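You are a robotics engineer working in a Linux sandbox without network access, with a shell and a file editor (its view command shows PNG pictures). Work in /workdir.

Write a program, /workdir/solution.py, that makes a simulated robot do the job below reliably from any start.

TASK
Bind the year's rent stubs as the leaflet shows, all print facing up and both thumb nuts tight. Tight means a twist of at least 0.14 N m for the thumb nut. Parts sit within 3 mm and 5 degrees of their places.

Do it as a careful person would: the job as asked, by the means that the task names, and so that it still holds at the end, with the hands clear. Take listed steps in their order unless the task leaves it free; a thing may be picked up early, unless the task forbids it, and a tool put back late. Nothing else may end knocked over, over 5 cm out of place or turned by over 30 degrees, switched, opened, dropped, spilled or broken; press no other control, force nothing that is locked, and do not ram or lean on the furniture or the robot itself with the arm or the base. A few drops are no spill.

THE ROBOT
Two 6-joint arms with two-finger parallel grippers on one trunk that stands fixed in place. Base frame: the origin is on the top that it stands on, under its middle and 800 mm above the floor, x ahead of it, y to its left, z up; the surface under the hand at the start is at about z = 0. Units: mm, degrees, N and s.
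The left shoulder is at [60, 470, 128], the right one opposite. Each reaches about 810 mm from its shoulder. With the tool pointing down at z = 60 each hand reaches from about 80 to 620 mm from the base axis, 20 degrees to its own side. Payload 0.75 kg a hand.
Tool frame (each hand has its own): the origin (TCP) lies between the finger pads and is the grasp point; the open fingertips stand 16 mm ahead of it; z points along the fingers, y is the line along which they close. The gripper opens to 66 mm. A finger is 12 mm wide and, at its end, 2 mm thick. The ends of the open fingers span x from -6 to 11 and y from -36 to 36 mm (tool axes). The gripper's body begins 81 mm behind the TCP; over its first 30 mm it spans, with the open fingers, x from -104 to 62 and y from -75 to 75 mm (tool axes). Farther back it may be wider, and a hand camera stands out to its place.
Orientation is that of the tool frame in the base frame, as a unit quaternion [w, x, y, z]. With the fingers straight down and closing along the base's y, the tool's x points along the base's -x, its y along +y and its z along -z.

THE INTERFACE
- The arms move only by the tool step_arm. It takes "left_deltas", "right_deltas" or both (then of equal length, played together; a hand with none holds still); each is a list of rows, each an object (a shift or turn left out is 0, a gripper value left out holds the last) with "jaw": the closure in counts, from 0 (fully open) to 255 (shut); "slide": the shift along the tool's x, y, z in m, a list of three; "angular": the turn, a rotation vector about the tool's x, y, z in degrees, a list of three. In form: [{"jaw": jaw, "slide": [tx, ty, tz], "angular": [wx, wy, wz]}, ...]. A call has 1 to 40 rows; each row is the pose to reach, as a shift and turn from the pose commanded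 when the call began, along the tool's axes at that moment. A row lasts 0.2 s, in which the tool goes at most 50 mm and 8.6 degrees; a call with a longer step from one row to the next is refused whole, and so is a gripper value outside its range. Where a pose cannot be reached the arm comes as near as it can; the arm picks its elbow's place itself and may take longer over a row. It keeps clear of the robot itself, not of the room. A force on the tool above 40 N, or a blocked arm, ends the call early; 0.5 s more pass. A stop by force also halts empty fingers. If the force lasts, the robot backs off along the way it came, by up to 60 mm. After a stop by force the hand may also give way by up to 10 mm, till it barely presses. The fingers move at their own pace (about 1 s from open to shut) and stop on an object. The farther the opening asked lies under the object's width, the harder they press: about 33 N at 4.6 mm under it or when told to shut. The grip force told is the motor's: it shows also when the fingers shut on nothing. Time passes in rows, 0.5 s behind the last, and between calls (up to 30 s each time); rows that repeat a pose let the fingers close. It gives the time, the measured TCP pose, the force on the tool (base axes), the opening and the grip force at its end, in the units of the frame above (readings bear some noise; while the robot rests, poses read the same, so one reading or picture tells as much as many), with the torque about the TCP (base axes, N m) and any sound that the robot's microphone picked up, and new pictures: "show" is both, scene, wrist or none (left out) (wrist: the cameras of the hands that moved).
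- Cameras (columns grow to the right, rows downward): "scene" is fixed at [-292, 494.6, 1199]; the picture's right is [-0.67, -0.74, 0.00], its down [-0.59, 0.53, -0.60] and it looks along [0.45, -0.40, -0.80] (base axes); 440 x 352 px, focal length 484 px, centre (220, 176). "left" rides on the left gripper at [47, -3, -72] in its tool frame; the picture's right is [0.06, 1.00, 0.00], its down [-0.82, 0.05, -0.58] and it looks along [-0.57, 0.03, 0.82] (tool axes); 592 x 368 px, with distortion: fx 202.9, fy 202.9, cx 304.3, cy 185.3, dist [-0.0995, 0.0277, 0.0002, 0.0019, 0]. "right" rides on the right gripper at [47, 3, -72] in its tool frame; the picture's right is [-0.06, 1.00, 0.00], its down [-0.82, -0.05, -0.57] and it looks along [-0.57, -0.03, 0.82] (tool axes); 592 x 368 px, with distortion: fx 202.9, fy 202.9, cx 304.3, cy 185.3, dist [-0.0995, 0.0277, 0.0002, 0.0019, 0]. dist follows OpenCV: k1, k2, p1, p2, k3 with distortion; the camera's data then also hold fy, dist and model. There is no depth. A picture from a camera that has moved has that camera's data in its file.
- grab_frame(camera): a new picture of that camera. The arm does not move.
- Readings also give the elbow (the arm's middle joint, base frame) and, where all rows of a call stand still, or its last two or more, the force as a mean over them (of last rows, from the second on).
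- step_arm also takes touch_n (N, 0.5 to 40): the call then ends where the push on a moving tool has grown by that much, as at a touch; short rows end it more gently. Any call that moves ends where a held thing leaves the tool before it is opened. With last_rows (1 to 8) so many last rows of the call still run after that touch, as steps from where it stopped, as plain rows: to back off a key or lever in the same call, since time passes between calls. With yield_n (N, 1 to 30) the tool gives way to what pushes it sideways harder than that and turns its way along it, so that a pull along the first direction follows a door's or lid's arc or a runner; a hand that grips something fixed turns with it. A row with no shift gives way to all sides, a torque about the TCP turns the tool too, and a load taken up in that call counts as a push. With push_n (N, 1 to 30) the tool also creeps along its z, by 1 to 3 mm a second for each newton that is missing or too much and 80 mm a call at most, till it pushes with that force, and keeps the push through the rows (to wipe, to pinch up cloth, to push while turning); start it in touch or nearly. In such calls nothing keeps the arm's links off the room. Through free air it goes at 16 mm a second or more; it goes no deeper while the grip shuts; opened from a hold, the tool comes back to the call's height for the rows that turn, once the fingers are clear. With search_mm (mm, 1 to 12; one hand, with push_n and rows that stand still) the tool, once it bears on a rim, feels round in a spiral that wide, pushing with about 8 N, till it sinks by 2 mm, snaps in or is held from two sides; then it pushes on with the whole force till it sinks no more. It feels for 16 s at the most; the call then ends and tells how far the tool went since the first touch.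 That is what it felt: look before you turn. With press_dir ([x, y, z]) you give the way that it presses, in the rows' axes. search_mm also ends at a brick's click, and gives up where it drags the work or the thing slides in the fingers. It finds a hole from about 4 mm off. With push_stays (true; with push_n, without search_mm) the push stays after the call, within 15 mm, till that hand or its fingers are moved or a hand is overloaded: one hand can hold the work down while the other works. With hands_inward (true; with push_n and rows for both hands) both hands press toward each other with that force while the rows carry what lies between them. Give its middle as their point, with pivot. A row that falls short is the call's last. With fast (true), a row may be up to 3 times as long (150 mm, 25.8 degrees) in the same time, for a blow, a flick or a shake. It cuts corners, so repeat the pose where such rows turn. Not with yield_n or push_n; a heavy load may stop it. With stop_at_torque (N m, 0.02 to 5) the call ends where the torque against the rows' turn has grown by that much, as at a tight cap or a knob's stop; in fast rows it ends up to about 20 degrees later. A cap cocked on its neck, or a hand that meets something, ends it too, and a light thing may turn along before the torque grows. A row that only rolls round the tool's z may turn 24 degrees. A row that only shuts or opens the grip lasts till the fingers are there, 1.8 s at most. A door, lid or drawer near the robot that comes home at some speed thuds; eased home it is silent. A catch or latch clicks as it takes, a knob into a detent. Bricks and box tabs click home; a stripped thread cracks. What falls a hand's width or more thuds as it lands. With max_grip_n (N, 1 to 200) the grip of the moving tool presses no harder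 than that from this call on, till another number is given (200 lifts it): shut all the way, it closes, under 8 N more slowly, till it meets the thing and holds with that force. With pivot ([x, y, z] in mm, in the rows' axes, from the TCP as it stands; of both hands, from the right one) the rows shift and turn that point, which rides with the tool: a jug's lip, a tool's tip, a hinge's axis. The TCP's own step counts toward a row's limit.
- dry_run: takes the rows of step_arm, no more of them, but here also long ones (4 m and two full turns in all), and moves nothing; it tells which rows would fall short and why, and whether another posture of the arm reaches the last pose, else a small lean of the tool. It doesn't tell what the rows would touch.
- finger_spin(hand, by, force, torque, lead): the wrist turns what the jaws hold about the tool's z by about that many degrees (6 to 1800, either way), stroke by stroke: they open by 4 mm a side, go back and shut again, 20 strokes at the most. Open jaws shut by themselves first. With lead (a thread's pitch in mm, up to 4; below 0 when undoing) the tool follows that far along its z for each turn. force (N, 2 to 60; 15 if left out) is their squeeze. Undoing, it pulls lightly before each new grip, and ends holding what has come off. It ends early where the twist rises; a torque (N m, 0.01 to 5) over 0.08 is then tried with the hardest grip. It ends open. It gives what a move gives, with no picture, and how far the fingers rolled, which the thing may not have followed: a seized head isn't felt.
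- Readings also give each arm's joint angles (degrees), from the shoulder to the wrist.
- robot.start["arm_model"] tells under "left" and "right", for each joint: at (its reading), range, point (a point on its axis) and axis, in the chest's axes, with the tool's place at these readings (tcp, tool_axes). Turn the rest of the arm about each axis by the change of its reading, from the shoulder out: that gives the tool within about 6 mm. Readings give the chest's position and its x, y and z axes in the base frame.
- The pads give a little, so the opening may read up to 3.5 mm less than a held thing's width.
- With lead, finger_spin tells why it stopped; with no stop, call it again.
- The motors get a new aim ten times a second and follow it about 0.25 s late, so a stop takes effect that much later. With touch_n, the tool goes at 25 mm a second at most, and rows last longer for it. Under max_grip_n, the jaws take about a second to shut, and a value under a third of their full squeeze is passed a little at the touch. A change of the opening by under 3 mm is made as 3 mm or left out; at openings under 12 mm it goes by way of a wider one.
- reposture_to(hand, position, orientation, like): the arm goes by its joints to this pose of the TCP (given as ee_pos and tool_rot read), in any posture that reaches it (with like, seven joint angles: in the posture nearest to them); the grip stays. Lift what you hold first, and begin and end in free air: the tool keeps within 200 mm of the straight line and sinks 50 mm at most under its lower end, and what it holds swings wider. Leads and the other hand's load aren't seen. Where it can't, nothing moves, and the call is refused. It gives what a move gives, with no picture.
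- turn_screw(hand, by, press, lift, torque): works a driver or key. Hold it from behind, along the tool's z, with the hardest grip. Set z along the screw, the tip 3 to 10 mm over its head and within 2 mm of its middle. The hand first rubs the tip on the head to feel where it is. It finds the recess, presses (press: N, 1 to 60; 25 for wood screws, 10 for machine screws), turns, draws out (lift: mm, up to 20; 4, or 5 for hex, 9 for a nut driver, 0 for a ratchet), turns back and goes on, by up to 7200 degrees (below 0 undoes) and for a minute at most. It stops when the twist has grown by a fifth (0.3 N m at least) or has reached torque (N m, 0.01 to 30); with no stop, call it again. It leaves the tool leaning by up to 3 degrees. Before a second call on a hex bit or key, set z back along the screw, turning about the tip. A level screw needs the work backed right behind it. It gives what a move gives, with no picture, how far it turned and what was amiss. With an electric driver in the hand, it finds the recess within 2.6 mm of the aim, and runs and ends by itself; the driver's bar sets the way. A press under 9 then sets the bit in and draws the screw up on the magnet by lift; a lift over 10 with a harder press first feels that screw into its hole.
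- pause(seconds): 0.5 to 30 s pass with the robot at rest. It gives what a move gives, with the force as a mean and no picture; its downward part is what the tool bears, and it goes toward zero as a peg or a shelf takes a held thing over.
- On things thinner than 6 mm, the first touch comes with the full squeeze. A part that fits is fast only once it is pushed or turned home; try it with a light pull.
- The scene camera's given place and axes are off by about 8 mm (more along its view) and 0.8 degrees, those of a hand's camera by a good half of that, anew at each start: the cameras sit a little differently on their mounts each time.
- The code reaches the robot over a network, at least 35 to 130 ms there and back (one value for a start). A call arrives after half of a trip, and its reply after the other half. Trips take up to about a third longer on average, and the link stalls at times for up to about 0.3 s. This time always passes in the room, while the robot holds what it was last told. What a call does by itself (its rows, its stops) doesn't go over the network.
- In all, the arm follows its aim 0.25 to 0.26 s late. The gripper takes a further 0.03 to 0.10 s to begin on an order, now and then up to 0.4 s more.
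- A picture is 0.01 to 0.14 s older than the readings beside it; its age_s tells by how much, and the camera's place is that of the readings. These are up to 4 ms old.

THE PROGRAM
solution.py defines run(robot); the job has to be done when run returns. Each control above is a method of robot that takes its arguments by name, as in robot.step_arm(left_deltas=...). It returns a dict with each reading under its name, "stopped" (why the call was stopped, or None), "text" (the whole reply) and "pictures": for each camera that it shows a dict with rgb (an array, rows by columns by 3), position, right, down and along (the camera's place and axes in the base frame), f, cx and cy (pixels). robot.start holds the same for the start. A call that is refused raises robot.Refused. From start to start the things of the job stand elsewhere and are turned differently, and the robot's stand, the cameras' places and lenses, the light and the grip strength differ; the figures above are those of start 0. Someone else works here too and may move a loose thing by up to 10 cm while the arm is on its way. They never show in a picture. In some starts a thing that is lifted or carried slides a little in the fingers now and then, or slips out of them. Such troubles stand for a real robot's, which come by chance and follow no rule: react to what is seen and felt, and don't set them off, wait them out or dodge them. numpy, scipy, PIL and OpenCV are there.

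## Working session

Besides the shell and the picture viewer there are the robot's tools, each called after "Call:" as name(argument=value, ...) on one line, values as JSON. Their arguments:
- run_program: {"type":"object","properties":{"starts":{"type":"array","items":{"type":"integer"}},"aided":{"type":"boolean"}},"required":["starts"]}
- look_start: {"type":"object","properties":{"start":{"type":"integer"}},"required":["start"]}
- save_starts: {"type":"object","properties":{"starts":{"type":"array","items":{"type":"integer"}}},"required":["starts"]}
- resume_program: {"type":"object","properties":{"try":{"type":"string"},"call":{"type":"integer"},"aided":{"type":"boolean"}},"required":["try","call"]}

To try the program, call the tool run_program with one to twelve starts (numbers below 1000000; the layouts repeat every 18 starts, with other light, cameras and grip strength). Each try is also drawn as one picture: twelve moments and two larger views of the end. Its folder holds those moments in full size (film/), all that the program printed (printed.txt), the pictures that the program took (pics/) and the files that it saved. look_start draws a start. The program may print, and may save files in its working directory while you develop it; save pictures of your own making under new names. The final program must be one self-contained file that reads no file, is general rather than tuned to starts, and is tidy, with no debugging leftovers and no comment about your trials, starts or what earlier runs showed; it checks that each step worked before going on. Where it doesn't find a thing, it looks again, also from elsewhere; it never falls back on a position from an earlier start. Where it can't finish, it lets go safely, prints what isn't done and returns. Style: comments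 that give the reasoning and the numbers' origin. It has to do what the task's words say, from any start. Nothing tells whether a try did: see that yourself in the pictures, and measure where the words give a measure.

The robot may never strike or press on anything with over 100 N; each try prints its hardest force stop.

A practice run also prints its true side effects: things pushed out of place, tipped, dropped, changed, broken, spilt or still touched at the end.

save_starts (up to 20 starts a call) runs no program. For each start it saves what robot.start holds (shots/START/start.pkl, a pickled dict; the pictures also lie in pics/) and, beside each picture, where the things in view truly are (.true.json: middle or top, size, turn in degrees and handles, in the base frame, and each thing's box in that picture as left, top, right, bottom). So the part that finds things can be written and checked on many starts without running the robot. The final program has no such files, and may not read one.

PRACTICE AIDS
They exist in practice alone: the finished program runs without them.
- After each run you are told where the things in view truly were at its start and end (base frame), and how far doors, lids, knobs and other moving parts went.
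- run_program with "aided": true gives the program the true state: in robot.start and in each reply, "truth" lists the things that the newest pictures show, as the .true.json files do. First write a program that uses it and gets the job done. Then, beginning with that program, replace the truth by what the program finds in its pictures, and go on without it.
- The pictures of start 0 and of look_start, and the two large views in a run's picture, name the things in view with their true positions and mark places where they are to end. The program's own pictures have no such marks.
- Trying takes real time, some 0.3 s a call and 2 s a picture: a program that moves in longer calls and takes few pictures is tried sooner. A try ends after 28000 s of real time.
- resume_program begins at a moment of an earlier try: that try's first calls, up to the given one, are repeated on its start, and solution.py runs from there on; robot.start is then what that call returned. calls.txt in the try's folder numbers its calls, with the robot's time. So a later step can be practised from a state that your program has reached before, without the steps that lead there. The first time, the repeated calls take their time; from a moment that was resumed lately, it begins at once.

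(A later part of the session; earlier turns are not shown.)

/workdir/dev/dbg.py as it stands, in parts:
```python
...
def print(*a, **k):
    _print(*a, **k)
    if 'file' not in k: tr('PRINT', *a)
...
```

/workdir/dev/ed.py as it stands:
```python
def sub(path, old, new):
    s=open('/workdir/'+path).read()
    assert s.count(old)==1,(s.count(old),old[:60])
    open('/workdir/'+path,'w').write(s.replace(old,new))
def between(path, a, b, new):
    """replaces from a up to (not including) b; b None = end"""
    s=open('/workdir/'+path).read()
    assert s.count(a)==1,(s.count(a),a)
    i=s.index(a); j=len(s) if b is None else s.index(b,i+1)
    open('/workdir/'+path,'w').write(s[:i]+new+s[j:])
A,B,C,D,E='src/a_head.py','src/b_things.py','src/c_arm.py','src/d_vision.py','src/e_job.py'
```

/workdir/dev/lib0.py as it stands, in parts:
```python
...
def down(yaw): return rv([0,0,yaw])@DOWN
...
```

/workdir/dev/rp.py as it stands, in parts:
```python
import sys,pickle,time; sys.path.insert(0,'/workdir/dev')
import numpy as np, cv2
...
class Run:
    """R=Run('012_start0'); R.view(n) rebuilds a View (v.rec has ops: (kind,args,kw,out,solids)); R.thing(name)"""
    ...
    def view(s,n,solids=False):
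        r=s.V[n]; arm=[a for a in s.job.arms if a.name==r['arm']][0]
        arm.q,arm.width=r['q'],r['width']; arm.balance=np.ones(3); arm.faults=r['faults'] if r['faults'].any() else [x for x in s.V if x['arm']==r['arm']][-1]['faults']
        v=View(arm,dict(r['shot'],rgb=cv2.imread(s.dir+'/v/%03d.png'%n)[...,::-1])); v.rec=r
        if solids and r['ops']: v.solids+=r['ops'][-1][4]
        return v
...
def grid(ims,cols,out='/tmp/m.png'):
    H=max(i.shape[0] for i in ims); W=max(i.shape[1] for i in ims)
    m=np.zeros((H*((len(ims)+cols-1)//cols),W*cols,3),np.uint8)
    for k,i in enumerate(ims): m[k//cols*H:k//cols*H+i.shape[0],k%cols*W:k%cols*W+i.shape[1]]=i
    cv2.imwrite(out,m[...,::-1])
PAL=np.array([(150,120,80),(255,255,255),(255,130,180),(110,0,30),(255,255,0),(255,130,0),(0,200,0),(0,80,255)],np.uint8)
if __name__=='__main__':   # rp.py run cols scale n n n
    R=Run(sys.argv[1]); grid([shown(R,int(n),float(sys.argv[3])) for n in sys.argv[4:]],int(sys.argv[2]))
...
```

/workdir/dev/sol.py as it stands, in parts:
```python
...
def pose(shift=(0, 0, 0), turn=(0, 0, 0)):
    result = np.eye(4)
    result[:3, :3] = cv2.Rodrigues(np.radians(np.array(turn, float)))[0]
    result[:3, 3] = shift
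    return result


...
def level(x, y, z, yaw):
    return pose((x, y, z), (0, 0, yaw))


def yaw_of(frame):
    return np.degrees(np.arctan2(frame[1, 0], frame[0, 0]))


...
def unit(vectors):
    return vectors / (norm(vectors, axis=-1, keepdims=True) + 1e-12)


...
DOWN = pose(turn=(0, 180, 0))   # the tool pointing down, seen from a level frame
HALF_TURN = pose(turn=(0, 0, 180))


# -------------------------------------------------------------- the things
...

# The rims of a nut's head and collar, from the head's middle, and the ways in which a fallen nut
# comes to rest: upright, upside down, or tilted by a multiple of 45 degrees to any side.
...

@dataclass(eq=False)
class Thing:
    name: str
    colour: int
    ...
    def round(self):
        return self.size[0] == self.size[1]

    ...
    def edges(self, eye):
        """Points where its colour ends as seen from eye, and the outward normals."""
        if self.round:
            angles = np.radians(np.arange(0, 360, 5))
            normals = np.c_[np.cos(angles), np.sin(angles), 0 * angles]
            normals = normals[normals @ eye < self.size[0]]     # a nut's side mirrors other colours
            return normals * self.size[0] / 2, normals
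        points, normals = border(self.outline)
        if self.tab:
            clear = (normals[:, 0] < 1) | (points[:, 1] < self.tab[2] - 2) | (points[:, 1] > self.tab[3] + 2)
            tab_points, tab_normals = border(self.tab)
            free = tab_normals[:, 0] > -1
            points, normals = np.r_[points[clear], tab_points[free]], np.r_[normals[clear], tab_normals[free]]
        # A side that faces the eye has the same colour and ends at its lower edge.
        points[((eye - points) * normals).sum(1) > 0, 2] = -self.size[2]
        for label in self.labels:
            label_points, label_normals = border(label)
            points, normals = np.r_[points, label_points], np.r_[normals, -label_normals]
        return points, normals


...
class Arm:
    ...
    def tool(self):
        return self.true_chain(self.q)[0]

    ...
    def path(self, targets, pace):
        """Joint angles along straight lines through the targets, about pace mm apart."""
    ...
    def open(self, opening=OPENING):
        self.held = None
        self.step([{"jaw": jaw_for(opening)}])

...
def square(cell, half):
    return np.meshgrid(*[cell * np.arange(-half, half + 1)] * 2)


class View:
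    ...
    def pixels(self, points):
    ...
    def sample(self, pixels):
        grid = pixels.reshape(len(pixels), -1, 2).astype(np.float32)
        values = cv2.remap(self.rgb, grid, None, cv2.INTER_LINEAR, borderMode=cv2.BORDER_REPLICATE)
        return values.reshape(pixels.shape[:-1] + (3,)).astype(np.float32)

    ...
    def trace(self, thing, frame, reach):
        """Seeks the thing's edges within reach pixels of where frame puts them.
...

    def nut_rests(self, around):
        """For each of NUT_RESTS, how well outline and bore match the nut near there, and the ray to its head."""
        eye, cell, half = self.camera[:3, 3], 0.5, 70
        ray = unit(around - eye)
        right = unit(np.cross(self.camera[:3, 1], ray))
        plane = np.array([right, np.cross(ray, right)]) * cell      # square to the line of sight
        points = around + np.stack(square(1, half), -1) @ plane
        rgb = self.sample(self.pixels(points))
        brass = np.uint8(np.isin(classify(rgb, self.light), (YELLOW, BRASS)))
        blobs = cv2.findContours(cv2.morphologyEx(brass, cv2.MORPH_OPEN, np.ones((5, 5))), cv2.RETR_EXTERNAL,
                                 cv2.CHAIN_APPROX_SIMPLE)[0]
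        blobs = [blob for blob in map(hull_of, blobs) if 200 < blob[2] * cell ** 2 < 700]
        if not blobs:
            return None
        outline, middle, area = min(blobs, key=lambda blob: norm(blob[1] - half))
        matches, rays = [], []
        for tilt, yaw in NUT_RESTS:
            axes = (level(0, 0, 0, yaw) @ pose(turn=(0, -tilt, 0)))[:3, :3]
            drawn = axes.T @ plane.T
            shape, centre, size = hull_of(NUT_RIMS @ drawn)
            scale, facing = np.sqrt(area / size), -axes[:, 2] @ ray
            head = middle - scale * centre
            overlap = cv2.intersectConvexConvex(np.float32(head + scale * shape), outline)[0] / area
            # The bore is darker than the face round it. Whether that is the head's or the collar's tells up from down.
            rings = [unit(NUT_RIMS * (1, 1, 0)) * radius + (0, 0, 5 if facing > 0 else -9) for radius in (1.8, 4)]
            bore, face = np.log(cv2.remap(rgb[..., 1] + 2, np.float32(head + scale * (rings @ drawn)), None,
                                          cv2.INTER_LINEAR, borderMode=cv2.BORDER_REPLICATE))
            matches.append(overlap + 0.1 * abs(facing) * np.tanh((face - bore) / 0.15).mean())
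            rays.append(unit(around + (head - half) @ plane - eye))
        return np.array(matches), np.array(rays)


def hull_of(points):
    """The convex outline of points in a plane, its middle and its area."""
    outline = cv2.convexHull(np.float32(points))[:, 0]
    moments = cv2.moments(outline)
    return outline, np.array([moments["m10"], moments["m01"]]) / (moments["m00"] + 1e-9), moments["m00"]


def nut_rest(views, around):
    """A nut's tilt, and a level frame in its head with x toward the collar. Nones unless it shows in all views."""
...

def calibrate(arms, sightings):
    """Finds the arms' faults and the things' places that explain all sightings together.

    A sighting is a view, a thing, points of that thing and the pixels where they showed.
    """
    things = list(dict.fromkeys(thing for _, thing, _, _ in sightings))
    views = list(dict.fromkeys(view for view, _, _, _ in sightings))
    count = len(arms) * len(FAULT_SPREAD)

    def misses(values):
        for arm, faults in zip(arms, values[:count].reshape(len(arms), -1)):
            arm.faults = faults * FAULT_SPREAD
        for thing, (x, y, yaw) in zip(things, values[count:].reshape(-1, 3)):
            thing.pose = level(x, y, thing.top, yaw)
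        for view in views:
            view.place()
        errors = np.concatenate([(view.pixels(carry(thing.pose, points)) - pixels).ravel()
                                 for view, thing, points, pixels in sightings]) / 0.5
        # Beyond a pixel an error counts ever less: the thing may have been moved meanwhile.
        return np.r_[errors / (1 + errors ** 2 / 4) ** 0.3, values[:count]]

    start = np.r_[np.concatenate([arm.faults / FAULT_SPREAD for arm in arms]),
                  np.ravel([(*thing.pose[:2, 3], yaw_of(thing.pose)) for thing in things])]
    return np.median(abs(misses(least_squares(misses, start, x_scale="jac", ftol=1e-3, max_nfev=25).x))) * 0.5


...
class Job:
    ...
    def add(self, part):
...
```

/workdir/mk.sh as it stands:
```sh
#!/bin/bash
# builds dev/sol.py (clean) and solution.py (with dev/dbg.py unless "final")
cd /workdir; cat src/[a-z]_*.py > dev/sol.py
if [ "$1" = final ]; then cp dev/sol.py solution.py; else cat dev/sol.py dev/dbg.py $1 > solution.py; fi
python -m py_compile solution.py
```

Call:
run_program(starts=[12,15,17,4], aided=true)

```text
start 12: the program ran to its end; ended at 1097 s after 575 calls; force stops 0; side effects: none; picture: runs/035_start12/film.png
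truly, at the start (base frame, mm): binder back middle [296.0, -22.0, 37.0], turned -96.0 degrees; stub block middle [345.0, 306.0, 14.0], turned -83.0 degrees; divider middle [417.0, -321.0, 16.0], turned -79.0 degrees; stub block middle [278.0, 161.0, 14.0], turned -83.0 degrees; divider middle [309.0, -204.0, 16.0], turned -79.0 degrees; stub block middle [361.0, 171.0, 14.0], turned -83.0 degrees; divider middle [390.0, -187.0, 16.0], turned -79.0 degrees; stub block middle [262.0, 297.0, 14.0], turned -83.0 degrees; divider middle [336.0, -337.0, 16.0], turned -79.0 degrees; binder cover middle [227.0, -216.0, 17.0], turned -79.0 degrees; clamp bar middle [180.0, 287.0, 17.0], turned -83.0 degrees; thumb nut middle [192.0, 187.0, 15.0], turned -83.0 degrees; thumb nut middle [216.0, 136.0, 15.0], turned -79.0 degrees; stub board middle [271.0, 227.0, 8.0], turned -83.0 degrees; binder leaflet middle [617.0, 33.0, 268.0], turned -81.0 degrees; divider board middle [322.0, -268.0, 8.0], turned -79.0 degrees
truly, at the end (base frame, mm): binder back middle [201.0, -34.0, 37.0], turned -81.0 degrees; stub block middle [201.0, -34.0, 12.0], turned -81.0 degrees; divider middle [417.0, -321.0, 16.0], turned -79.0 degrees; stub block middle [201.0, -35.0, 23.0], turned -81.0 degrees; divider middle [309.0, -204.0, 16.0], turned -79.0 degrees; stub block middle [201.0, -35.0, 34.0], turned -81.0 degrees; divider middle [390.0, -187.0, 16.0], turned -79.0 degrees; stub block middle [201.0, -33.0, 45.0], turned -81.0 degrees; divider middle [336.0, -338.0, 16.0], turned -79.0 degrees; binder cover middle [227.0, -216.0, 17.0], turned -79.0 degrees; clamp bar middle [183.0, 286.0, 17.0], turned -83.0 degrees; thumb nut middle [334.0, -264.0, 20.0], turned -168.0 degrees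; thumb nut middle [266.0, 69.0, 10.0], turned -154.0 degrees; stub board middle [274.0, 227.0, 8.0], turned -83.0 degrees; divider board middle [322.0, -268.0, 8.0], turned -79.0 degrees; receipt pad middle [315.0, -586.0, 3.0], turned -80.0 degrees
truly, parts that move: punch lever turns from 0 (shut) to 60 (open) degrees: -0 at the start, -0 to -0 on the way, -0 at the end; postage label printer print button slides from 0 (shut) to 2 (open) mm: -0 at the start, -0 to -0 on the way, -0 at the end; punch waste drawer slides from 0 (shut) to 120 (open) mm: 0 at the start, 0 to 0 on the way, 0 at the end
FAILED the right thumb nut couldn't be picked up
FAILED the right thumb nut couldn't be picked up
The stubs are bound and both thumb nuts are tight.
cpu 40

start 15: the program ran to its end; ended at 835 s after 456 calls; force stops 0; side effects: none; picture: runs/035_start15/film.png
truly, at the start (base frame, mm): binder back middle [263.0, -6.0, 37.0], turned -79.0 degrees; stub block middle [316.0, 325.0, 14.0], turned -80.0 degrees; divider middle [404.0, -312.0, 16.0], turned -84.0 degrees; stub block middle [257.0, 177.0, 14.0], turned -80.0 degrees; divider middle [308.0, -185.0, 16.0], turned -84.0 degrees; stub block middle [339.0, 191.0, 14.0], turned -80.0 degrees; divider middle [391.0, -177.0, 16.0], turned -84.0 degrees; stub block middle [234.0, 311.0, 14.0], turned -80.0 degrees; divider middle [322.0, -321.0, 16.0], turned -84.0 degrees; binder cover middle [225.0, -189.0, 17.0], turned -84.0 degrees; clamp bar middle [152.0, 297.0, 17.0], turned -80.0 degrees; thumb nut middle [169.0, 198.0, 15.0], turned -80.0 degrees; thumb nut middle [178.0, 144.0, 15.0], turned -80.0 degrees; divider board middle [315.0, -251.0, 8.0], turned -84.0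 degrees; binder leaflet middle [581.0, 52.0, 268.0], turned -85.0 degrees; stub board middle [246.0, 242.0, 8.0], turned -80.0 degrees
truly, at the end (base frame, mm): binder back middle [204.0, -15.0, 37.0], turned -81.0 degrees; stub block middle [204.0, -14.0, 12.0], turned -81.0 degrees; divider middle [404.0, -312.0, 16.0], turned -84.0 degrees; stub block middle [204.0, -14.0, 23.0], turned -81.0 degrees; divider middle [308.0, -185.0, 16.0], turned -84.0 degrees; stub block middle [203.0, -14.0, 34.0], turned -82.0 degrees; divider middle [391.0, -177.0, 16.0], turned -84.0 degrees; stub block middle [203.0, -15.0, 45.0], turned -82.0 degrees; divider middle [322.0, -321.0, 16.0], turned -84.0 degrees; binder cover middle [225.0, -189.0, 17.0], turned -84.0 degrees; clamp bar middle [153.0, 297.0, 17.0], turned -80.0 degrees; thumb nut middle [200.0, 166.0, 15.0], turned -68.0 degrees; thumb nut middle [207.0, 146.0, 15.0], turned -64.0 degrees; stub board middle [247.0, 242.0, 8.0], turned -80.0 degrees; divider board middle [315.0, -251.0, 8.0], turned -84.0 degrees; receipt pad middle [331.0, -568.0, 3.0], turned -77.0 degrees
truly, parts that move: postage label printer print button slides from 0 (shut) to 2 (open) mm: -0 at the start, -0 to -0 on the way, -0 at the end; punch waste drawer slides from 0 (shut) to 120 (open) mm: 0 at the start, 0 to 0 on the way, 0 at the end
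FAILED the right thumb nut couldn't be picked up
FAILED the right thumb nut couldn't be picked up
The stubs are bound and both thumb nuts are tight.
cpu 34

start 17: the program ran to its end; ended at 940 s after 524 calls; force stops 0; side effects: none; picture: runs/035_start17/film.png
truly, at the start (base frame, mm): binder back middle [279.0, 20.0, 37.0], turned -160.0 degrees; stub block middle [362.0, 331.0, 14.0], turned -88.0 degrees; divider middle [399.0, -296.0, 16.0], turned -82.0 degrees; stub block middle [285.0, 191.0, 14.0], turned -88.0 degrees; divider middle [298.0, -173.0, 16.0], turned -82.0 degrees; stub block middle [368.0, 195.0, 14.0], turned -88.0 degrees; divider middle [380.0, -162.0, 16.0], turned -82.0 degrees; stub block middle [280.0, 327.0, 14.0], turned -88.0 degrees; divider middle [317.0, -308.0, 16.0], turned -82.0 degrees; binder cover middle [215.0, -181.0, 17.0], turned -82.0 degrees; clamp bar middle [197.0, 324.0, 17.0], turned -88.0 degrees; thumb nut middle [226.0, 226.0, 15.0], turned 172.0 degrees; thumb nut middle [225.0, 163.0, 15.0], turned -99.0 degrees; stub board middle [283.0, 257.0, 8.0], turned -88.0 degrees; divider board middle [307.0, -238.0, 8.0], turned -82.0 degrees; binder leaflet middle [583.0, 18.0, 268.0], turned -87.0 degrees
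truly, at the end (base frame, mm): binder back middle [203.0, 0.0, 37.0], turned -85.0 degrees; stub block middle [203.0, 0.0, 12.0], turned -85.0 degrees; divider middle [399.0, -296.0, 16.0], turned -82.0 degrees; stub block middle [203.0, -1.0, 23.0], turned -84.0 degrees; divider middle [298.0, -173.0, 16.0], turned -82.0 degrees; stub block middle [202.0, 0.0, 34.0], turned -85.0 degrees; divider middle [380.0, -162.0, 16.0], turned -82.0 degrees; stub block middle [203.0, 0.0, 45.0], turned -85.0 degrees; divider middle [317.0, -308.0, 16.0], turned -82.0 degrees; binder cover middle [215.0, -181.0, 17.0], turned -82.0 degrees; clamp bar middle [197.0, 324.0, 17.0], turned -88.0 degrees; thumb nut middle [220.0, 71.0, 16.0], turned -173.0 degrees; thumb nut middle [183.0, 105.0, 10.0], turned 7.0 degrees; stub board middle [283.0, 257.0, 8.0], turned -88.0 degrees; divider board middle [307.0, -238.0, 8.0], turned -82.0 degrees; receipt pad middle [265.0, -557.0, 3.0], turned -85.0 degrees
truly, parts that move: postage label printer print button slides from 0 (shut) to 2 (open) mm: -0 at the start, -0 to -0 on the way, -0 at the end; top left bench drawer slides from 0 (shut) to 450 (open) mm: 0 at the start, 0 to 0 on the way, 0 at the end; punch waste drawer slides from 0 (shut) to 120 (open) mm: 0 at the start, 0 to 0 on the way, 0 at the end
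FAILED the right thumb nut couldn't be picked up
FAILED the right thumb nut couldn't be picked up
The stubs are bound and both thumb nuts are tight.
cpu 46

start 4: the program ran to its end; ended at 810 s after 459 calls; force stops 0; side effects: none; picture: runs/035_start4/film.png
truly, at the start (base frame, mm): binder back middle [268.0, 31.0, 37.0], turned 122.0 degrees; stub block middle [370.0, 341.0, 14.0], turned -87.0 degrees; divider middle [401.0, -276.0, 16.0], turned -81.0 degrees; stub block middle [293.0, 201.0, 14.0], turned -87.0 degrees; divider middle [298.0, -154.0, 16.0], turned -81.0 degrees; stub block middle [376.0, 205.0, 14.0], turned -87.0 degrees; divider middle [380.0, -141.0, 16.0], turned -81.0 degrees; stub block middle [261.0, 387.0, 14.0], turned 84.0 degrees; divider middle [319.0, -289.0, 16.0], turned -81.0 degrees; binder cover middle [215.0, -163.0, 17.0], turned -81.0 degrees; clamp bar middle [204.0, 334.0, 17.0], turned -87.0 degrees; thumb nut middle [208.0, 234.0, 15.0], turned -87.0 degrees; thumb nut middle [211.0, 179.0, 15.0], turned -87.0 degrees; divider board middle [308.0, -219.0, 8.0], turned -81.0 degrees; stub board middle [290.0, 267.0, 8.0], turned -87.0 degrees; binder leaflet middle [618.0, 66.0, 268.0], turned -87.0 degrees
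truly, at the end (base frame, mm): binder back middle [211.0, 16.0, 37.0], turned -84.0 degrees; stub block middle [211.0, 16.0, 12.0], turned -84.0 degrees; divider middle [401.0, -276.0, 16.0], turned -81.0 degrees; stub block middle [211.0, 17.0, 23.0], turned -85.0 degrees; divider middle [298.0, -154.0, 16.0], turned -81.0 degrees; stub block middle [211.0, 16.0, 34.0], turned -84.0 degrees; divider middle [380.0, -141.0, 16.0], turned -81.0 degrees; stub block middle [211.0, 16.0, 45.0], turned -84.0 degrees; divider middle [319.0, -289.0, 16.0], turned -81.0 degrees; binder cover middle [215.0, -163.0, 17.0], turned -81.0 degrees; clamp bar middle [204.0, 334.0, 17.0], turned -87.0 degrees; thumb nut middle [211.0, 150.0, 21.0], turned 119.0 degrees; thumb nut middle [203.0, 169.0, 15.0], turned -88.0 degrees; stub board middle [290.0, 267.0, 8.0], turned -87.0 degrees; divider board middle [308.0, -219.0, 8.0], turned -81.0 degrees; receipt pad middle [274.0, -547.0, 3.0], turned -84.0 degrees
truly, parts that move: postage label printer print button slides from 0 (shut) to 2 (open) mm: -0 at the start, -0 to -0 on the way, -0 at the end; punch waste drawer slides from 0 (shut) to 120 (open) mm: 0 at the start, 0 to 0 on the way, 0 at the end; top left bench drawer slides from 0 (shut) to 450 (open) mm: 0 at the start, 0 to 0 on the way, 0 at the end
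FAILED the right thumb nut couldn't be picked up
FAILED the right thumb nut couldn't be picked up
The stubs are bound and both thumb nuts are tight.
cpu 36
```

```bash
cd /workdir; for s in 12 15; do echo "#### $s"; grep -E "REST|TRUTH|== (take|push_along|shift|find)|FAILED|SWAP|shut|SPOT.*nut" runs/035_start$s/trace.txt | sed -n '/thumb nut/,$p' | sed 's/\.0,/,/g; s/\.0]/]/g; s/right thumb nut//' | cut -c1-170 | head -60; done
```

```text
#### 12
 147  258.6 == take ['left', '']
 147  258.6 == find ['left', '']
 151  267.3 SPOT v46  True [219.53 135.94  22.  ] yaw -90 tilt [-0.  0.] share 1.00
 155  274.5    shut 20.6 17.8
 157  276.1 TRUTH held [([192, 187, 15], 0), ([216, 137, 47], 0)]
 160  283.0 == find ['left', '']
 166  291.5 TRUTH fell [([192, 188, 15], 0), ([236, 16, 8], 8)]
 166  291.5 == take ['left', '']
 170  298.7 REST v50 0 [195.37 187.3   17.19   0.  ] from [194. 188.  17.] {0: 0, 45: -19, 90: -33, 135: -20, 180: -3} 2.14
 170  298.7 TRUTH [([192, 188, 15], 0), ([236, 16, 8], 8)]
 172  300.7 SPOT v52  True [194.86 187.66  22.  ] yaw -90 tilt [-0.  0.] share 1.00
 176  308.3    shut 20.9 16.8
 178  309.9 TRUTH held [([192, 188, 45], 0), ([236, 16, 8], 8)]
 181  317.5 == find ['left', '']
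 185  323.0 TRUTH fell [([329, -30, 10], 90), ([236, 16, 8], 8)]
 185  323.0 == take ['left', '']
 185  323.0 SWAP
 186  327.2 == take ['right', '']
 190  334.2 REST v55 90 [332.48 -34.03  10.33  54.  ] from [326.26 -30.1   17.  ] {0: -13, 45: -4, 90: 0, 135: 0, 180: -14} 1.92
 190  334.2 TRUTH [([329, -30, 10], 90), ([236, 16, 8], 8)]
 198  347.1    shut 19.7 17.9
 205  360.4 REST v57 None
 205  360.4 TRUTH [([334, -264, 20], 112), ([236, 16, 8], 8)]
 205  360.4 == find ['right', '']
 219  387.9 REST v64 0 [240.43  14.19  11.97   0.  ] from [238.  14.  17.] {0: 0, 45: -14, 90: -30, 135: -16, 180: -8} 2.14
 219  387.9 TRUTH [([334, -264, 20], 112), ([236, 16, 8], 8)]
 221  393.6 SPOT v66  True [240.83  14.45  14.  ] yaw -90 tilt [-0. -0.] share 0.97
 221  393.6 == shift ['right', '']
 228  409.2    shut 19.7 17.0
 235  426.7 REST v67 0 [268.43  15.03   9.83   0.  ] from [270.83  14.44   9.  ] {0: 0, 45: -18, 90: -29, 135: -18, 180: -4} 2.13
 235  426.7 TRUTH [([334, -264, 20], 112), ([265, 17, 7], 0)]
 237  434.2 SPOT v69  True [268.46  15.01  14.  ] yaw -90 tilt [-0. -0.] share 1.00
 245  444.6    shut 19.7 16.8
 247  446.2 TRUTH held [([334, -264, 20], 112), ([265, 18, 33], 0)]
 253  458.0 == find ['left', '']
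 255  462.0 TRUTH fell [([334, -264, 20], 112), ([257, -5, 7], 0)]
 255  462.0 == take ['left', '']
 259  471.8 REST v72 0 [260.51  -5.71  11.44   0.  ] from [258.56  -6.34  17.  ] {0: 0, 45: -8, 90: -32, 135: -17, 180: -10} 2.12
 259  471.8 TRUTH [([334, -264, 20], 112), ([257, -5, 7], 0)]
 261  476.7 SPOT v74  True [261.   -4.6  14. ] yaw -90 tilt [-0. -0.] share 1.00
 261  476.7 == shift ['left', '']
 268  490.4    shut 19.7 16.0
 274  500.1 REST v75 0 [286.68   9.19  10.3    0.  ] from [286.99  10.4    9.  ] {0: 0, 45: -18, 90: -29, 135: -19, 180: -6} 2.14
 274  500.1 TRUTH [([334, -264, 20], 112), ([283, 9, 7], 0)]
 276  504.9 SPOT v77  True [286.9   10.15  14.  ] yaw -90 tilt [-0. -0.] share 0.99
 283  514.7    shut 19.9 16.9
 285  516.4 TRUTH held [([334, -264, 20], 112), ([282, 9, 35], 0)]
 288  522.9 == find ['left', '']
 292  528.6 TRUTH fell [([334, -264, 20], 112), ([196, 167, 15], 0)]
 292  528.6 == take ['left', '']
 296  535.8 REST v80 0 [199.68 166.83  17.16   0.  ] from [198.52 165.41  17.  ] {0: 0, 45: -18, 90: -31, 135: -19, 180: -5} 2.13
 296  535.8 TRUTH [([334, -264, 20], 112), ([196, 167, 15], 0)]
 298  537.8 SPOT v82  True [199.42 166.85  22.  ] yaw -90 tilt [-0.  0.] share 1.00
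 302  545.0    shut 19.7 17.8
 304  546.6 TRUTH held [([334, -264, 20], 112), ([196, 167, 45], 0)]
 307  553.8 == find ['left', '']
 311  559.7 TRUTH fell [([334, -264, 20], 112), ([245, 75, 11], 153)]
 311  559.7 == take ['left', '']
 315  568.0 REST v85 45 [ 249.3    75.65    7.77 -132.  ] from [244.07  70.45  17.  ] {0: -11, 45: 0, 90: -20, 135: -3, 180: -19} 2.02
 315  568.0 TRUTH [([334, -264, 20], 112), ([245, 75, 11], 153)]
#### 15
 149  261.4 == take ['left', '']
 149  261.4 == find ['left', '']
 153  270.1 SPOT v46  True [170.77 199.68  22.  ] yaw -90 tilt [-0. -0.] share 1.00
 157  277.6    shut 20.9 17.3
 159  279.2 TRUTH held [([171, 198, 47], 0), ([178, 144, 15], 0)]
 162  285.2 == find ['left', '']
 166  290.9 TRUTH fell [([209, 84, 7], 0), ([178, 144, 15], 0)]
 166  290.9 == take ['left', '']
 170  298.2 REST v49 0 [180.38 145.11  16.73   0.  ] from [178.2  145.03  17.  ] {0: 0, 45: -20, 90: -32, 135: -21, 180: -5} 2.15
 170  298.2 TRUTH [([209, 84, 7], 0), ([178, 144, 15], 0)]
 172  300.5 SPOT v51  True [179.91 145.44  22.  ] yaw -90 tilt [-0. -0.] share 1.00
 176  307.9    shut 20.6 16.2
 178  309.5 TRUTH held [([209, 84, 7], 0), ([179, 141, 45], 0)]
 181  316.0 == find ['left', '']
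 185  321.6 TRUTH fell [([209, 84, 7], 0), ([206, 146, 15], 0)]
 185  321.6 == take ['left', '']
 189  328.9 REST v54 0 [211.18  85.83  10.54   0.  ] from [206.66  85.28  17.  ] {0: 0, 45: -17, 90: -33, 135: -21, 180: -10} 2.13
 189  328.9 TRUTH [([209, 84, 7], 0), ([206, 146, 15], 0)]
 191  331.1 SPOT v56  True [211.06  85.6   14.  ] yaw -90 tilt [-0.  0.] share 1.00
 199  342.6    shut 19.7 17.2
 201  344.0 TRUTH held [([210, 83, 31], 0), ([207, 146, 15], 0)]
 204  349.4 == find ['left', '']
 208  355.2 TRUTH fell [([200, 166, 15], 0), ([207, 146, 15], 0)]
 208  355.2 == take ['left', '']
 212  362.4 REST v59 None
 212  362.4 TRUTH [([200, 166, 15], 0), ([207, 146, 15], 0)]
 212  362.4 == find ['left', '']
 218  374.2 REST v62 None
 218  374.2 TRUTH [([200, 166, 15], 0), ([207, 146, 15], 0)]
 218  374.2 == find ['left', '']
 224  386.0 REST v65 None
 224  386.0 TRUTH [([200, 166, 15], 0), ([207, 146, 15], 0)]
 224  386.0 == find ['left', '']
 230  397.8 REST v68 None
 230  397.8 TRUTH [([200, 166, 15], 0), ([207, 146, 15], 0)]
 230  397.8 == find ['left', '']
 236  409.6 REST v71 None
 236  409.6 TRUTH [([200, 166, 15], 0), ([207, 146, 15], 0)]
 236  409.6 == find ['left', '']
 242  421.4 REST v74 None
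 242  421.4 TRUTH [([200, 166, 15], 0), ([207, 146, 15], 0)]
 242  421.4 == find ['left', '']
 248  433.2 REST v77 None
 248  433.2 TRUTH [([200, 166, 15], 0), ([207, 146, 15], 0)]
 248  433.2 == find ['left', '']
 254  444.9 REST v80 None
 254  444.9 TRUTH [([200, 166, 15], 0), ([207, 146, 15], 0)]
 254  444.9 == find ['left', '']
 260  456.7 REST v83 None
 260  456.7 TRUTH [([200, 166, 15], 0), ([207, 146, 15], 0)]
 260  456.7 == find ['left', '']
 266  468.5 REST v86 None
 266  468.5 TRUTH [([200, 166, 15], 0), ([207, 146, 15], 0)]
 266  468.5 == find ['left', '']
 272  480.2 REST v89 None
 272  480.2 TRUTH [([200, 166, 15], 0), ([207, 146, 15], 0)]
 272  480.2 == find ['left', '']
 278  492.0 REST v92 None
 278  492.0 TRUTH [([200, 166, 15], 0), ([207, 146, 15], 0)]
 278  492.0 == find ['left', '']
```

```bash
cd /workdir && cat > dev/nut.py <<'E'
import sys,re,glob
for d in sorted(glob.glob(f'/workdir/runs/{sys.argv[1]}*')):
    out=[]; on=False; last=None
    for l in open(d+'/trace.txt'):
        c=l.split()[0]; b=l[12:].strip()
        if 'thumb nut' in l: on=True
        if not on or not c.isdigit() or int(c)<int((sys.argv+[0])[2]): continue
        if b.startswith('REST'):
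            m=re.match(r'REST (v\d+) (\w+)(?: \[(.*?)\])?',b); pend=m.groups()
        elif b.startswith('TRUTH ['):
            t=eval(b[6:]); 
            if pend[2]:
                p=list(map(float,pend[2].split())); t=min(t,key=lambda x:abs(x[0][0]-p[0])+abs(x[0][1]-p[1])); s=f"{pend[0]}:{pend[1]}/t{t[1]}@{t[0][0]:.0f},{t[0][1]:.0f},{t[0][2]:.0f}"
            else: s=pend[0]+':None'
            k=s.split(':')[1]
            out.append('"' if k==last else s); last=k
        elif b.startswith('TRUTH held'): t=max(eval(b[11:]),key=lambda x:x[0][2]); out.append(f'HELD({t[1]})\n  [{c}]'); last=None
        elif b.startswith('shut'): out.append('s'+b.split()[1])
        elif re.match('== (push_along|shift)|SWAP|PRINT FAILED',b): out.append(b.replace('== ','').replace('PRINT ','').split()[0])
    print(d[-12:],*out)
E
python dev/nut.py 035_start12 310; python dev/nut.py 035_start17;  python dev/nut.py 035_start4
```

```text
/035_start12 v85:45/t153@245,75,11 v87:45/t154@245,75,11 s15.4 v89:135/t151@247,72,11 v91:45/t151@248,72,11 s15.1 v93:90/t90@266,69,10 v95:None " " " " " " " " " " " " " " FAILED " " " " " " " " " " " " " " " " " " " " FAILED
/035_start17 s20.6 v51:0/t0@225,163,15 s20.6 HELD(0)
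  [190] v56:0/t0@212,64,57 s19.6 HELD(0)
  [212] v61:0/t0@197,162,15 s21.0 HELD(0)
  [230] v66:0/t0@199,165,15 s19.6 HELD(0)
  [249] v72:0/t0@232,281,15 s21.0 HELD(1)
  [270] v77:None " " " " " " " " " " " " " " " " " " " FAILED " " " " " " " " " " " " " " " " " v188:0/t0@221,78,13 v190:180/t0@221,78,13 v192:135/t60@220,71,16 FAILED
s/035_start4 s20.9 HELD(0)
  [165] v51:0/t0@211,179,15 s20.9 HELD(0)
  [184] v56:0/t0@214,105,7 s19.6 HELD(0)
  [206] v61:None " " " " " " " " " " " " " " " " " " " FAILED " " " " " " " " " " " " " " " " " " " " FAILED
```

```bash
cd /workdir && cat > dev/nc.py <<'E'
import sys; sys.path.insert(0,'/workdir/dev')
from rp import *
def ncrop(R,n,w=90,sc=2):
    v=R.view(n); u=v.pixels(v.rec['nut']); im=cv2.resize(cv2.getRectSubPix(v.rgb,(w,w),tuple(map(float,u))),None,fx=sc,fy=sc,interpolation=cv2.INTER_CUBIC); cv2.putText(im,f'{R.name[9:]} v{n}',(2,12),0,.4,(0,255,0)); return im
if __name__=='__main__':
    ims=[]
    for a in sys.argv[2:]:
        s,ns=a.split(':'); R=Run(f'{sys.argv[1]}_start{s}')
        for n in ns.split(','): ims+=[ncrop(R,int(n)),ncrop(R,int(n)+1)]
    grid(ims,6)
E
python dev/nc.py 035 12:55,57,85,89,93,95 15:59 17:77,188,190,192 4:61
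```

```text
(no output)
```

View /tmp/m.png

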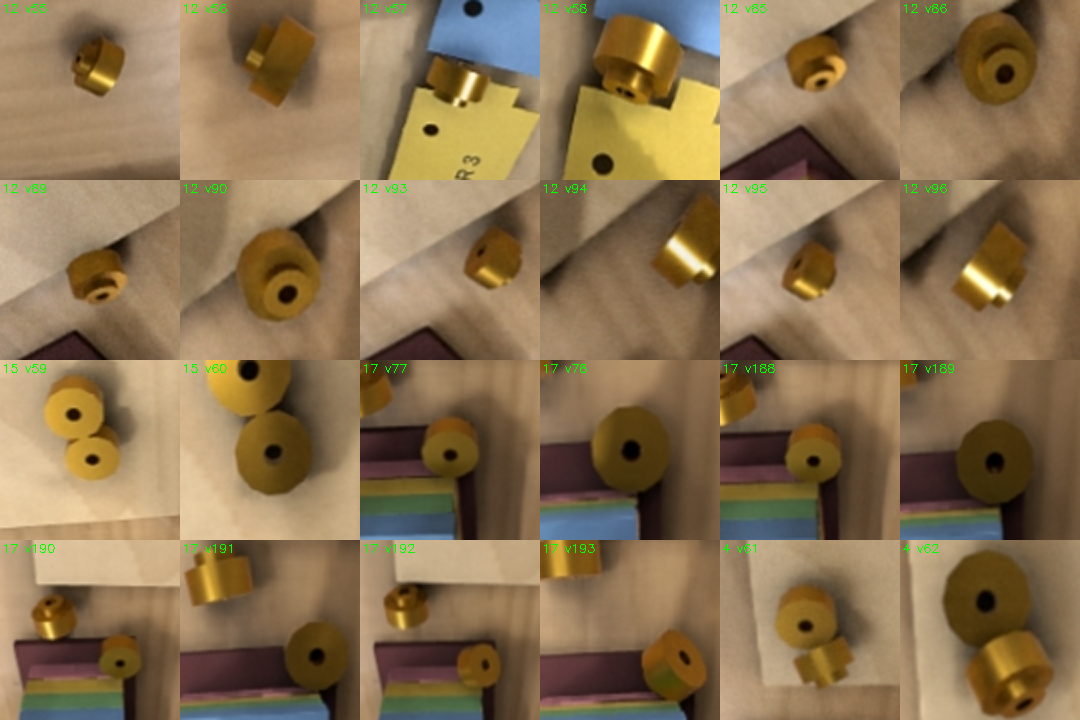

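```bash
cd /workdir && python - <<'E'
import sys; sys.path.insert(0,'dev')
from ed import *
between(D,'    def nut_rests(self, around):','def calibrate(arms','''    def nut_rests(self, around):
        """For each of NUT_RESTS, how well outline and bore match a nut near there, and the ray to its head."""
        eye, cell, half = self.camera[:3, 3], 0.5, 32
        ray = unit(around - eye)
        right = unit(np.cross(self.camera[:3, 1], ray))
        plane = np.array([right, np.cross(ray, right)])     # square to the line of sight
        points = around + np.stack(square(cell, 2 * half), -1) @ plane
        red, green, blue = np.moveaxis(np.log(self.sample(self.pixels(points)) + 2), -1, 0)
        brass = ((red - blue - 0.6) / 0.6).clip(0, 1)       # that ratio is 0.46 on wood and 1.4 on brass
        pits = np.tanh(cv2.morphologyEx(green, cv2.MORPH_BLACKHAT, np.ones((15, 15))) / 0.4)
        matches, rays = [], []
        for tilt, yaw in NUT_RESTS:
            axes = (level(0, 0, 0, yaw) @ pose(turn=(0, -tilt, 0)))[:3, :3]

            def outline(*cylinders):
                """Weights that give the contrast across their outline."""
                shape = np.zeros((2 * half + 1,) * 2, np.float32)
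                for radius, *ends in cylinders:
                    rims = np.concatenate([radius * CIRCLE + (0, 0, z) for z in ends]) @ axes.T @ plane.T
                    cv2.fillConvexPoly(shape, cv2.convexHull(np.int32(16 * (rims / cell + half))), 1, shift=4)
                shape -= cv2.GaussianBlur(shape, None, 3)
                return shape / shape.clip(0).sum()
            # Whether the bore opens in the head or in the collar is all that tells up from down.
            facing = -axes[:, 2] @ ray
            weights = np.dstack([outline(NUT_HEAD, NUT_COLLAR), abs(facing) / 2 * outline((2.6, 5 if facing > 0 else -9))])
            _, match, _, at = cv2.minMaxLoc(cv2.matchTemplate(np.dstack([brass, pits]), weights, cv2.TM_CCORR))
            matches.append(match - 0.1 * abs(facing))       # a bore that should show and doesn't counts against it
            rays.append(unit(points[at[1] + half, at[0] + half] - eye))
        return np.array(matches), np.array(rays)


def nut_rest(views, head):
    """A nut's tilt, a level frame in its head with x toward the collar, and the match; head is a first guess."""
    for _ in range(2):      # the first round finds its distance, and so its size in the pictures
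        found = [view.nut_rests(head) for view in views]
        matches = np.mean([matches for matches, _ in found], axis=0)
        across = [np.eye(3) - np.outer(*rays[[matches.argmax()] * 2]) for _, rays in found]
        head = np.linalg.solve(sum(across), sum(one @ view.camera[:3, 3] for one, view in zip(across, views)))
    tilt, yaw = NUT_RESTS[matches.argmax()]
    return tilt, level(*head, yaw), matches.max()


''')
between(B,"# The rims of a nut's head","\n\n@dataclass",'''# A nut's two cylinders: radius, and their ends from the middle of the head. A fallen nut comes to
# rest upright, upside down, or tilted by about a multiple of 45 degrees to any side.
NUT_HEAD, NUT_COLLAR = (10.7, 5, -5), (6.3, -5, -9)
NUT_RESTS = [(0, 0), (180, 0), *product((45, 90, 135), range(0, 360, 8))]
''')
sub(A,'HALF_TURN = pose(turn=(0, 0, 180))\n','HALF_TURN = pose(turn=(0, 0, 180))\nCIRCLE = np.array([(np.cos(angle), np.sin(angle), 0) for angle in np.radians(range(0, 360, 5))])\n')
sub(B,'''            angles = np.radians(np.arange(0, 360, 5))
            normals = np.c_[np.cos(angles), np.sin(angles), 0 * angles]
            normals = normals[normals @ eye < self.size[0]]     #''','''            normals = CIRCLE[CIRCLE @ eye < self.size[0]]       #''')
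E
./mk.sh; cat > /tmp/nr3.py <<'E'
import sys,glob,re; sys.path.insert(0,'dev')
from rp import *
T=np.array(NUT_RESTS)[:,0]
for run in sorted(x.split('/')[-1] for x in glob.glob('runs/'+sys.argv[1]+'*')):
    R=Run(run); o=[]; seen=set()
    ns=[n for n,r in enumerate(R.V) if 'nut' in r][::2]
    for n in ns:
        a=R.V[n]['nut']; t=[x for x in R.L[R.V[n+1]['call']][2]['truth'] if 'nut' in x['name']]
        if not t: continue
        key=str(min(t,key=lambda x:norm(a-x['centre']))['centre'])
        if key in seen: continue
        seen.add(key); vs=[R.view(n),R.view(n+1)]; t0=time.time()
        tilt,f,m=nut_rest(vs,a); dt=time.time()-t0; t=min(t,key=lambda x:norm(f[:3,3]-x['centre']))
        M=sum(v.nut_rests(f[:3,3])[0] for v in vs)/2
        print(run[9:],n,'t',t['tilt'],'est',tilt,'yaw %.0f'%yaw_of(f),'%.2f'%m,(f[:3,3]-t['centre']).round(),[int(100*(M[T==k].max()-M.max())) for k in (0,45,90,135,180)],'' if abs(tilt-t['tilt'])<30 else 'WRONG')
print(dt)
E
python /tmp/nr3.py 035
```

```text
Traceback (most recent call last):
  File "/tmp/nr3.py", line 13, in <module>
    tilt,f,m=nut_rest(vs,a); dt=time.time()-t0; t=min(t,key=lambda x:norm(f[:3,3]-x['centre']))
             ~~~~~~~~^^^^^^
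  File "/workdir/dev/sol.py", line 729, in nut_rest
    found = [view.nut_rests(head) for view in views]
             ~~~~~~~~~~~~~~^^^^^^
  File "/workdir/dev/sol.py", line 720, in nut_rests
    _, match, _, at = cv2.minMaxLoc(cv2.matchTemplate(np.dstack([brass, pits]), weights, cv2.TM_CCORR))
                                    ~~~~~~~~~~~~~~~~~^^^^^^^^^^^^^^^^^^^^^^^^^^^^^^^^^^^^^^^^^^^^^^^^^
cv2.error: OpenCV(4.12.0) /io/opencv/modules/imgproc/src/templmatch.cpp:1168: error: (-215:Assertion failed) (depth == CV_8U || depth == CV_32F) && type == _templ.type() && _img.dims() <= 2 in function 'matchTemplate'
```

```bash
cd /workdir && sed -i 's/            facing = -axes\[:, 2\] @ ray/            facing = float(-axes[:, 2] @ ray)/' src/d_vision.py && ./mk.sh && python /tmp/nr3.py 035
```

```text
12 50 t 0 est 0 yaw 0 0.87 [ 4. -0.  2.] [0, -35, -39, -34, -9] 
12 55 t 90 est 90 yaw 56 0.65 [ 3. -4. -1.] [-37, -25, 0, -25, -37] 
12 57 t 112 est 135 yaw 96 0.40 [ 5. -2. -3.] [-12, -5, -6, 0, -11] 
12 64 t 8 est 0 yaw 0 0.62 [ 5. -1.  3.] [0, -12, -27, -15, -8] 
12 67 t 0 est 0 yaw 0 0.91 [ 4. -2.  3.] [0, -38, -43, -40, -9] 
12 72 t 0 est 0 yaw 0 0.69 [ 4. -1.  4.] [0, -19, -30, -25, -8] 
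12 75 t 0 est 0 yaw 0 0.86 [4. 0. 2.] [0, -30, -40, -32, -8] 
12 80 t 0 est 0 yaw 0 0.88 [4. 0. 2.] [0, -34, -39, -33, -9] 
12 85 t 153 est 45 yaw -96 0.59 [5. 1. 1.] [-13, 0, -13, -1, -21] WRONG
12 89 t 151 est 135 yaw -88 0.61 [ 4.  2. -1.] [-17, -5, -17, 0, -18] 
12 91 t 151 est 135 yaw -96 0.62 [ 4.  1. -2.] [-18, -5, -17, 0, -19] 
12 93 t 90 est 90 yaw -64 0.61 [ 4.  2. -1.] [-29, -20, 0, -13, -30] 
15 49 t 0 est 0 yaw 0 0.94 [2. 1. 1.] [0, -40, -46, -40, -11] 
15 54 t 0 est 0 yaw 0 0.79 [2. 2. 3.] [0, -24, -35, -26, -8] 
15 59 t 0 est 0 yaw 0 0.77 [2. 2. 1.] [0, -28, -35, -31, -6] 
15 68 t 0 est 0 yaw 0 0.75 [2. 2. 1.] [0, -22, -30, -30, -8] 
17 51 t 0 est 0 yaw 0 0.87 [2. 5. 1.] [0, -34, -38, -34, -10] 
17 56 t 0 est 0 yaw 0 0.73 [3. 5. 3.] [0, -22, -27, -25, -1] 
17 61 t 0 est 0 yaw 0 0.85 [2. 5. 0.] [0, -30, -37, -30, -9] 
17 66 t 0 est 0 yaw 0 0.89 [2. 4. 0.] [0, -34, -39, -34, -9] 
17 72 t 0 est 0 yaw 0 0.93 [ 0.  5. -0.] [0, -38, -45, -38, -8] 
17 77 t 0 est 0 yaw 0 0.72 [3. 5. 2.] [0, -20, -35, -25, -4] 
17 192 t 60 est 135 yaw 56 0.58 [ 3.  5. -3.] [-22, -6, -25, 0, -28] WRONG
4 51 t 0 est 0 yaw 0 0.85 [-7.  5.  4.] [0, -30, -37, -32, -7] 
4 56 t 0 est 0 yaw 0 0.70 [-5.  5.  3.] [0, -11, -27, -23, -9] 
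4 61 t 0 est 0 yaw 0 0.76 [-5.  5.  3.] [0, -32, -32, -34, -9] 
0.9001212120056152
```

```bash
cd /workdir && python - <<'E'
import sys; sys.path.insert(0,'dev')
from ed import *
between(B,"# A nut's two cylinders","\n\n@dataclass",'''# A nut's two cylinders: radius, and their ends from the middle of the head. A fallen nut comes to
# rest upright, upside down, or tilted to any side.
NUT_HEAD, NUT_COLLAR = (10.7, 5, -5), (6.3, -5, -9)
NUT_RESTS = [(0, 0), (180, 0), *product((25, 45, 65, 90, 115, 135, 155), range(0, 360, 10))]
''')
E
./mk.sh && python /tmp/nr3.py 035 | grep -v "t 0 est 0"; cat > /tmp/nr4.py <<'E'
import sys,glob,re; sys.path.insert(0,'dev')
from rp import *
T=np.array(NUT_RESTS)[:,0]
for run in ['034_start12','034_start15','032_start7','032_start8','031_start1']:
    R=Run(run); o=[]
    for n,r in enumerate(R.V[:-1]):
        h=R.V[n+1]
        if not r['held'] and h['held'] and 'nut' in h['held'] and r['ops']:
            f=max([x[3] for x in r['ops'] if x[0]=='fit'],key=lambda x:x[1])[0]
            v=R.view(n); a=v.nut_rests(f[:3,3]-(0,0,5)); w=R.view(n+1); p=(w.tool@h['grip'])[:3,3]; b=w.nut_rests(p-(0,0,5))
            t=R.L[h['call']][2].get('truth'); tt='?'
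            if t: tt=min([x for x in t if 'nut' in x['name']],key=lambda x:norm(x['centre']-p))['tilt']
            m=(a[0]+b[0])/2; k=m.argmax()
            o.append(f'{tt}:{T[k]}({100*(m[k]-m[T!=T[k]].max()):.0f})')
    print(run,*o)
E
python /tmp/nr4.py
```

```text
12 55 t 90 est 90 yaw 60 0.67 [ 3. -4. -1.] [-38, -25, 0, -25, -37] 
12 57 t 112 est 115 yaw 90 0.46 [ 5. -3. -1.] [-20, -15, -17, -8, -20] 
12 64 t 8 est 25 yaw -120 0.66 [ 4. -2.  4.] [0, -13, -29, -18, -10] 
12 85 t 153 est 155 yaw -90 0.77 [ 5.  1. -2.] [-29, -16, -28, -17, -36] 
12 89 t 151 est 155 yaw -90 0.74 [ 4.  1. -1.] [-28, -17, -29, -13, -30] 
12 91 t 151 est 155 yaw -90 0.73 [ 4. -0. -2.] [-29, -17, -28, -12, -30] 
12 93 t 90 est 90 yaw -60 0.59 [ 4.  1. -1.] [-27, -20, 0, -13, -29] 
17 192 t 60 est 135 yaw 50 0.57 [ 3.  5. -3.] [-22, -6, -24, 0, -28] WRONG
4 56 t 0 est 25 yaw -70 0.74 [-5.  4.  4.] [-2, -14, -31, -25, -13] 
1.6206414699554443
034_start12 0:0(10) 0:180(1) 0:0(9) 0:0(11) 180:180(5) 180:180(7) 179:180(2) ?:180(3) ?:180(5) ?:180(7) ?:180(5) ?:180(6) ?:180(3)
034_start15 0:0(13) 0:0(13) 5:0(16) 0:0(12) 180:180(7) 180:180(10) 180:180(9) 180:180(7) 180:180(7) 180:180(7) 45:45(7) 40:155(0) 135:135(0) 180:180(8)
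032_start7 0:0(13) 0:0(3) 0:0(11) 0:0(12) 0:0(2) 45:45(13) 90:90(9)
032_start8 0:0(7) 0:0(9) 0:0(8) 0:0(10)
031_start1 ?:0(3) ?:0(3)
```

```bash
cd /workdir && cat > /tmp/nv.py <<'E'
import sys; sys.path.insert(0,'dev')
from rp import *
ims=[]
for run,n in (('035_start4',56),('035_start17',192),('035_start17',56),('035_start12',64)):
    R=Run(run); vs=[R.view(n),R.view(n+1)]; tilt,f,m=nut_rest(vs,R.V[n]['nut'])
    for v in vs:
        around=f[:3,3]; eye=v.camera[:3,3]; ray=unit(around-eye); right=unit(np.cross(v.camera[:3,1],ray)); plane=np.array([right,np.cross(ray,right)])
        pts=around+np.stack(square(.25,80),-1)@plane; rgb=v.sample(v.pixels(pts)); r,g,b=np.moveaxis(np.log(rgb+2),-1,0)
        im=rgb.astype(np.uint8).copy(); axes=(f@pose(turn=(0,-tilt,0)))[:3,:3]
        for rad,*e in (NUT_HEAD,NUT_COLLAR):
            for z in e:
                for p in ((rad*CIRCLE+(0,0,z))@axes.T@plane.T/.25+80)[::2]: im[int(p[1]),int(p[0])]=(0,255,255)
        ims+=[im,np.dstack([np.uint8(255*((r-b-.6)/.6).clip(0,1))]*3),np.dstack([np.uint8(255*np.tanh(cv2.morphologyEx(g,cv2.MORPH_BLACKHAT,np.ones((29,29)))/.4))]*3)]
grid(ims,6)
E
python /tmp/nv.py
```

```text
(no output)
```

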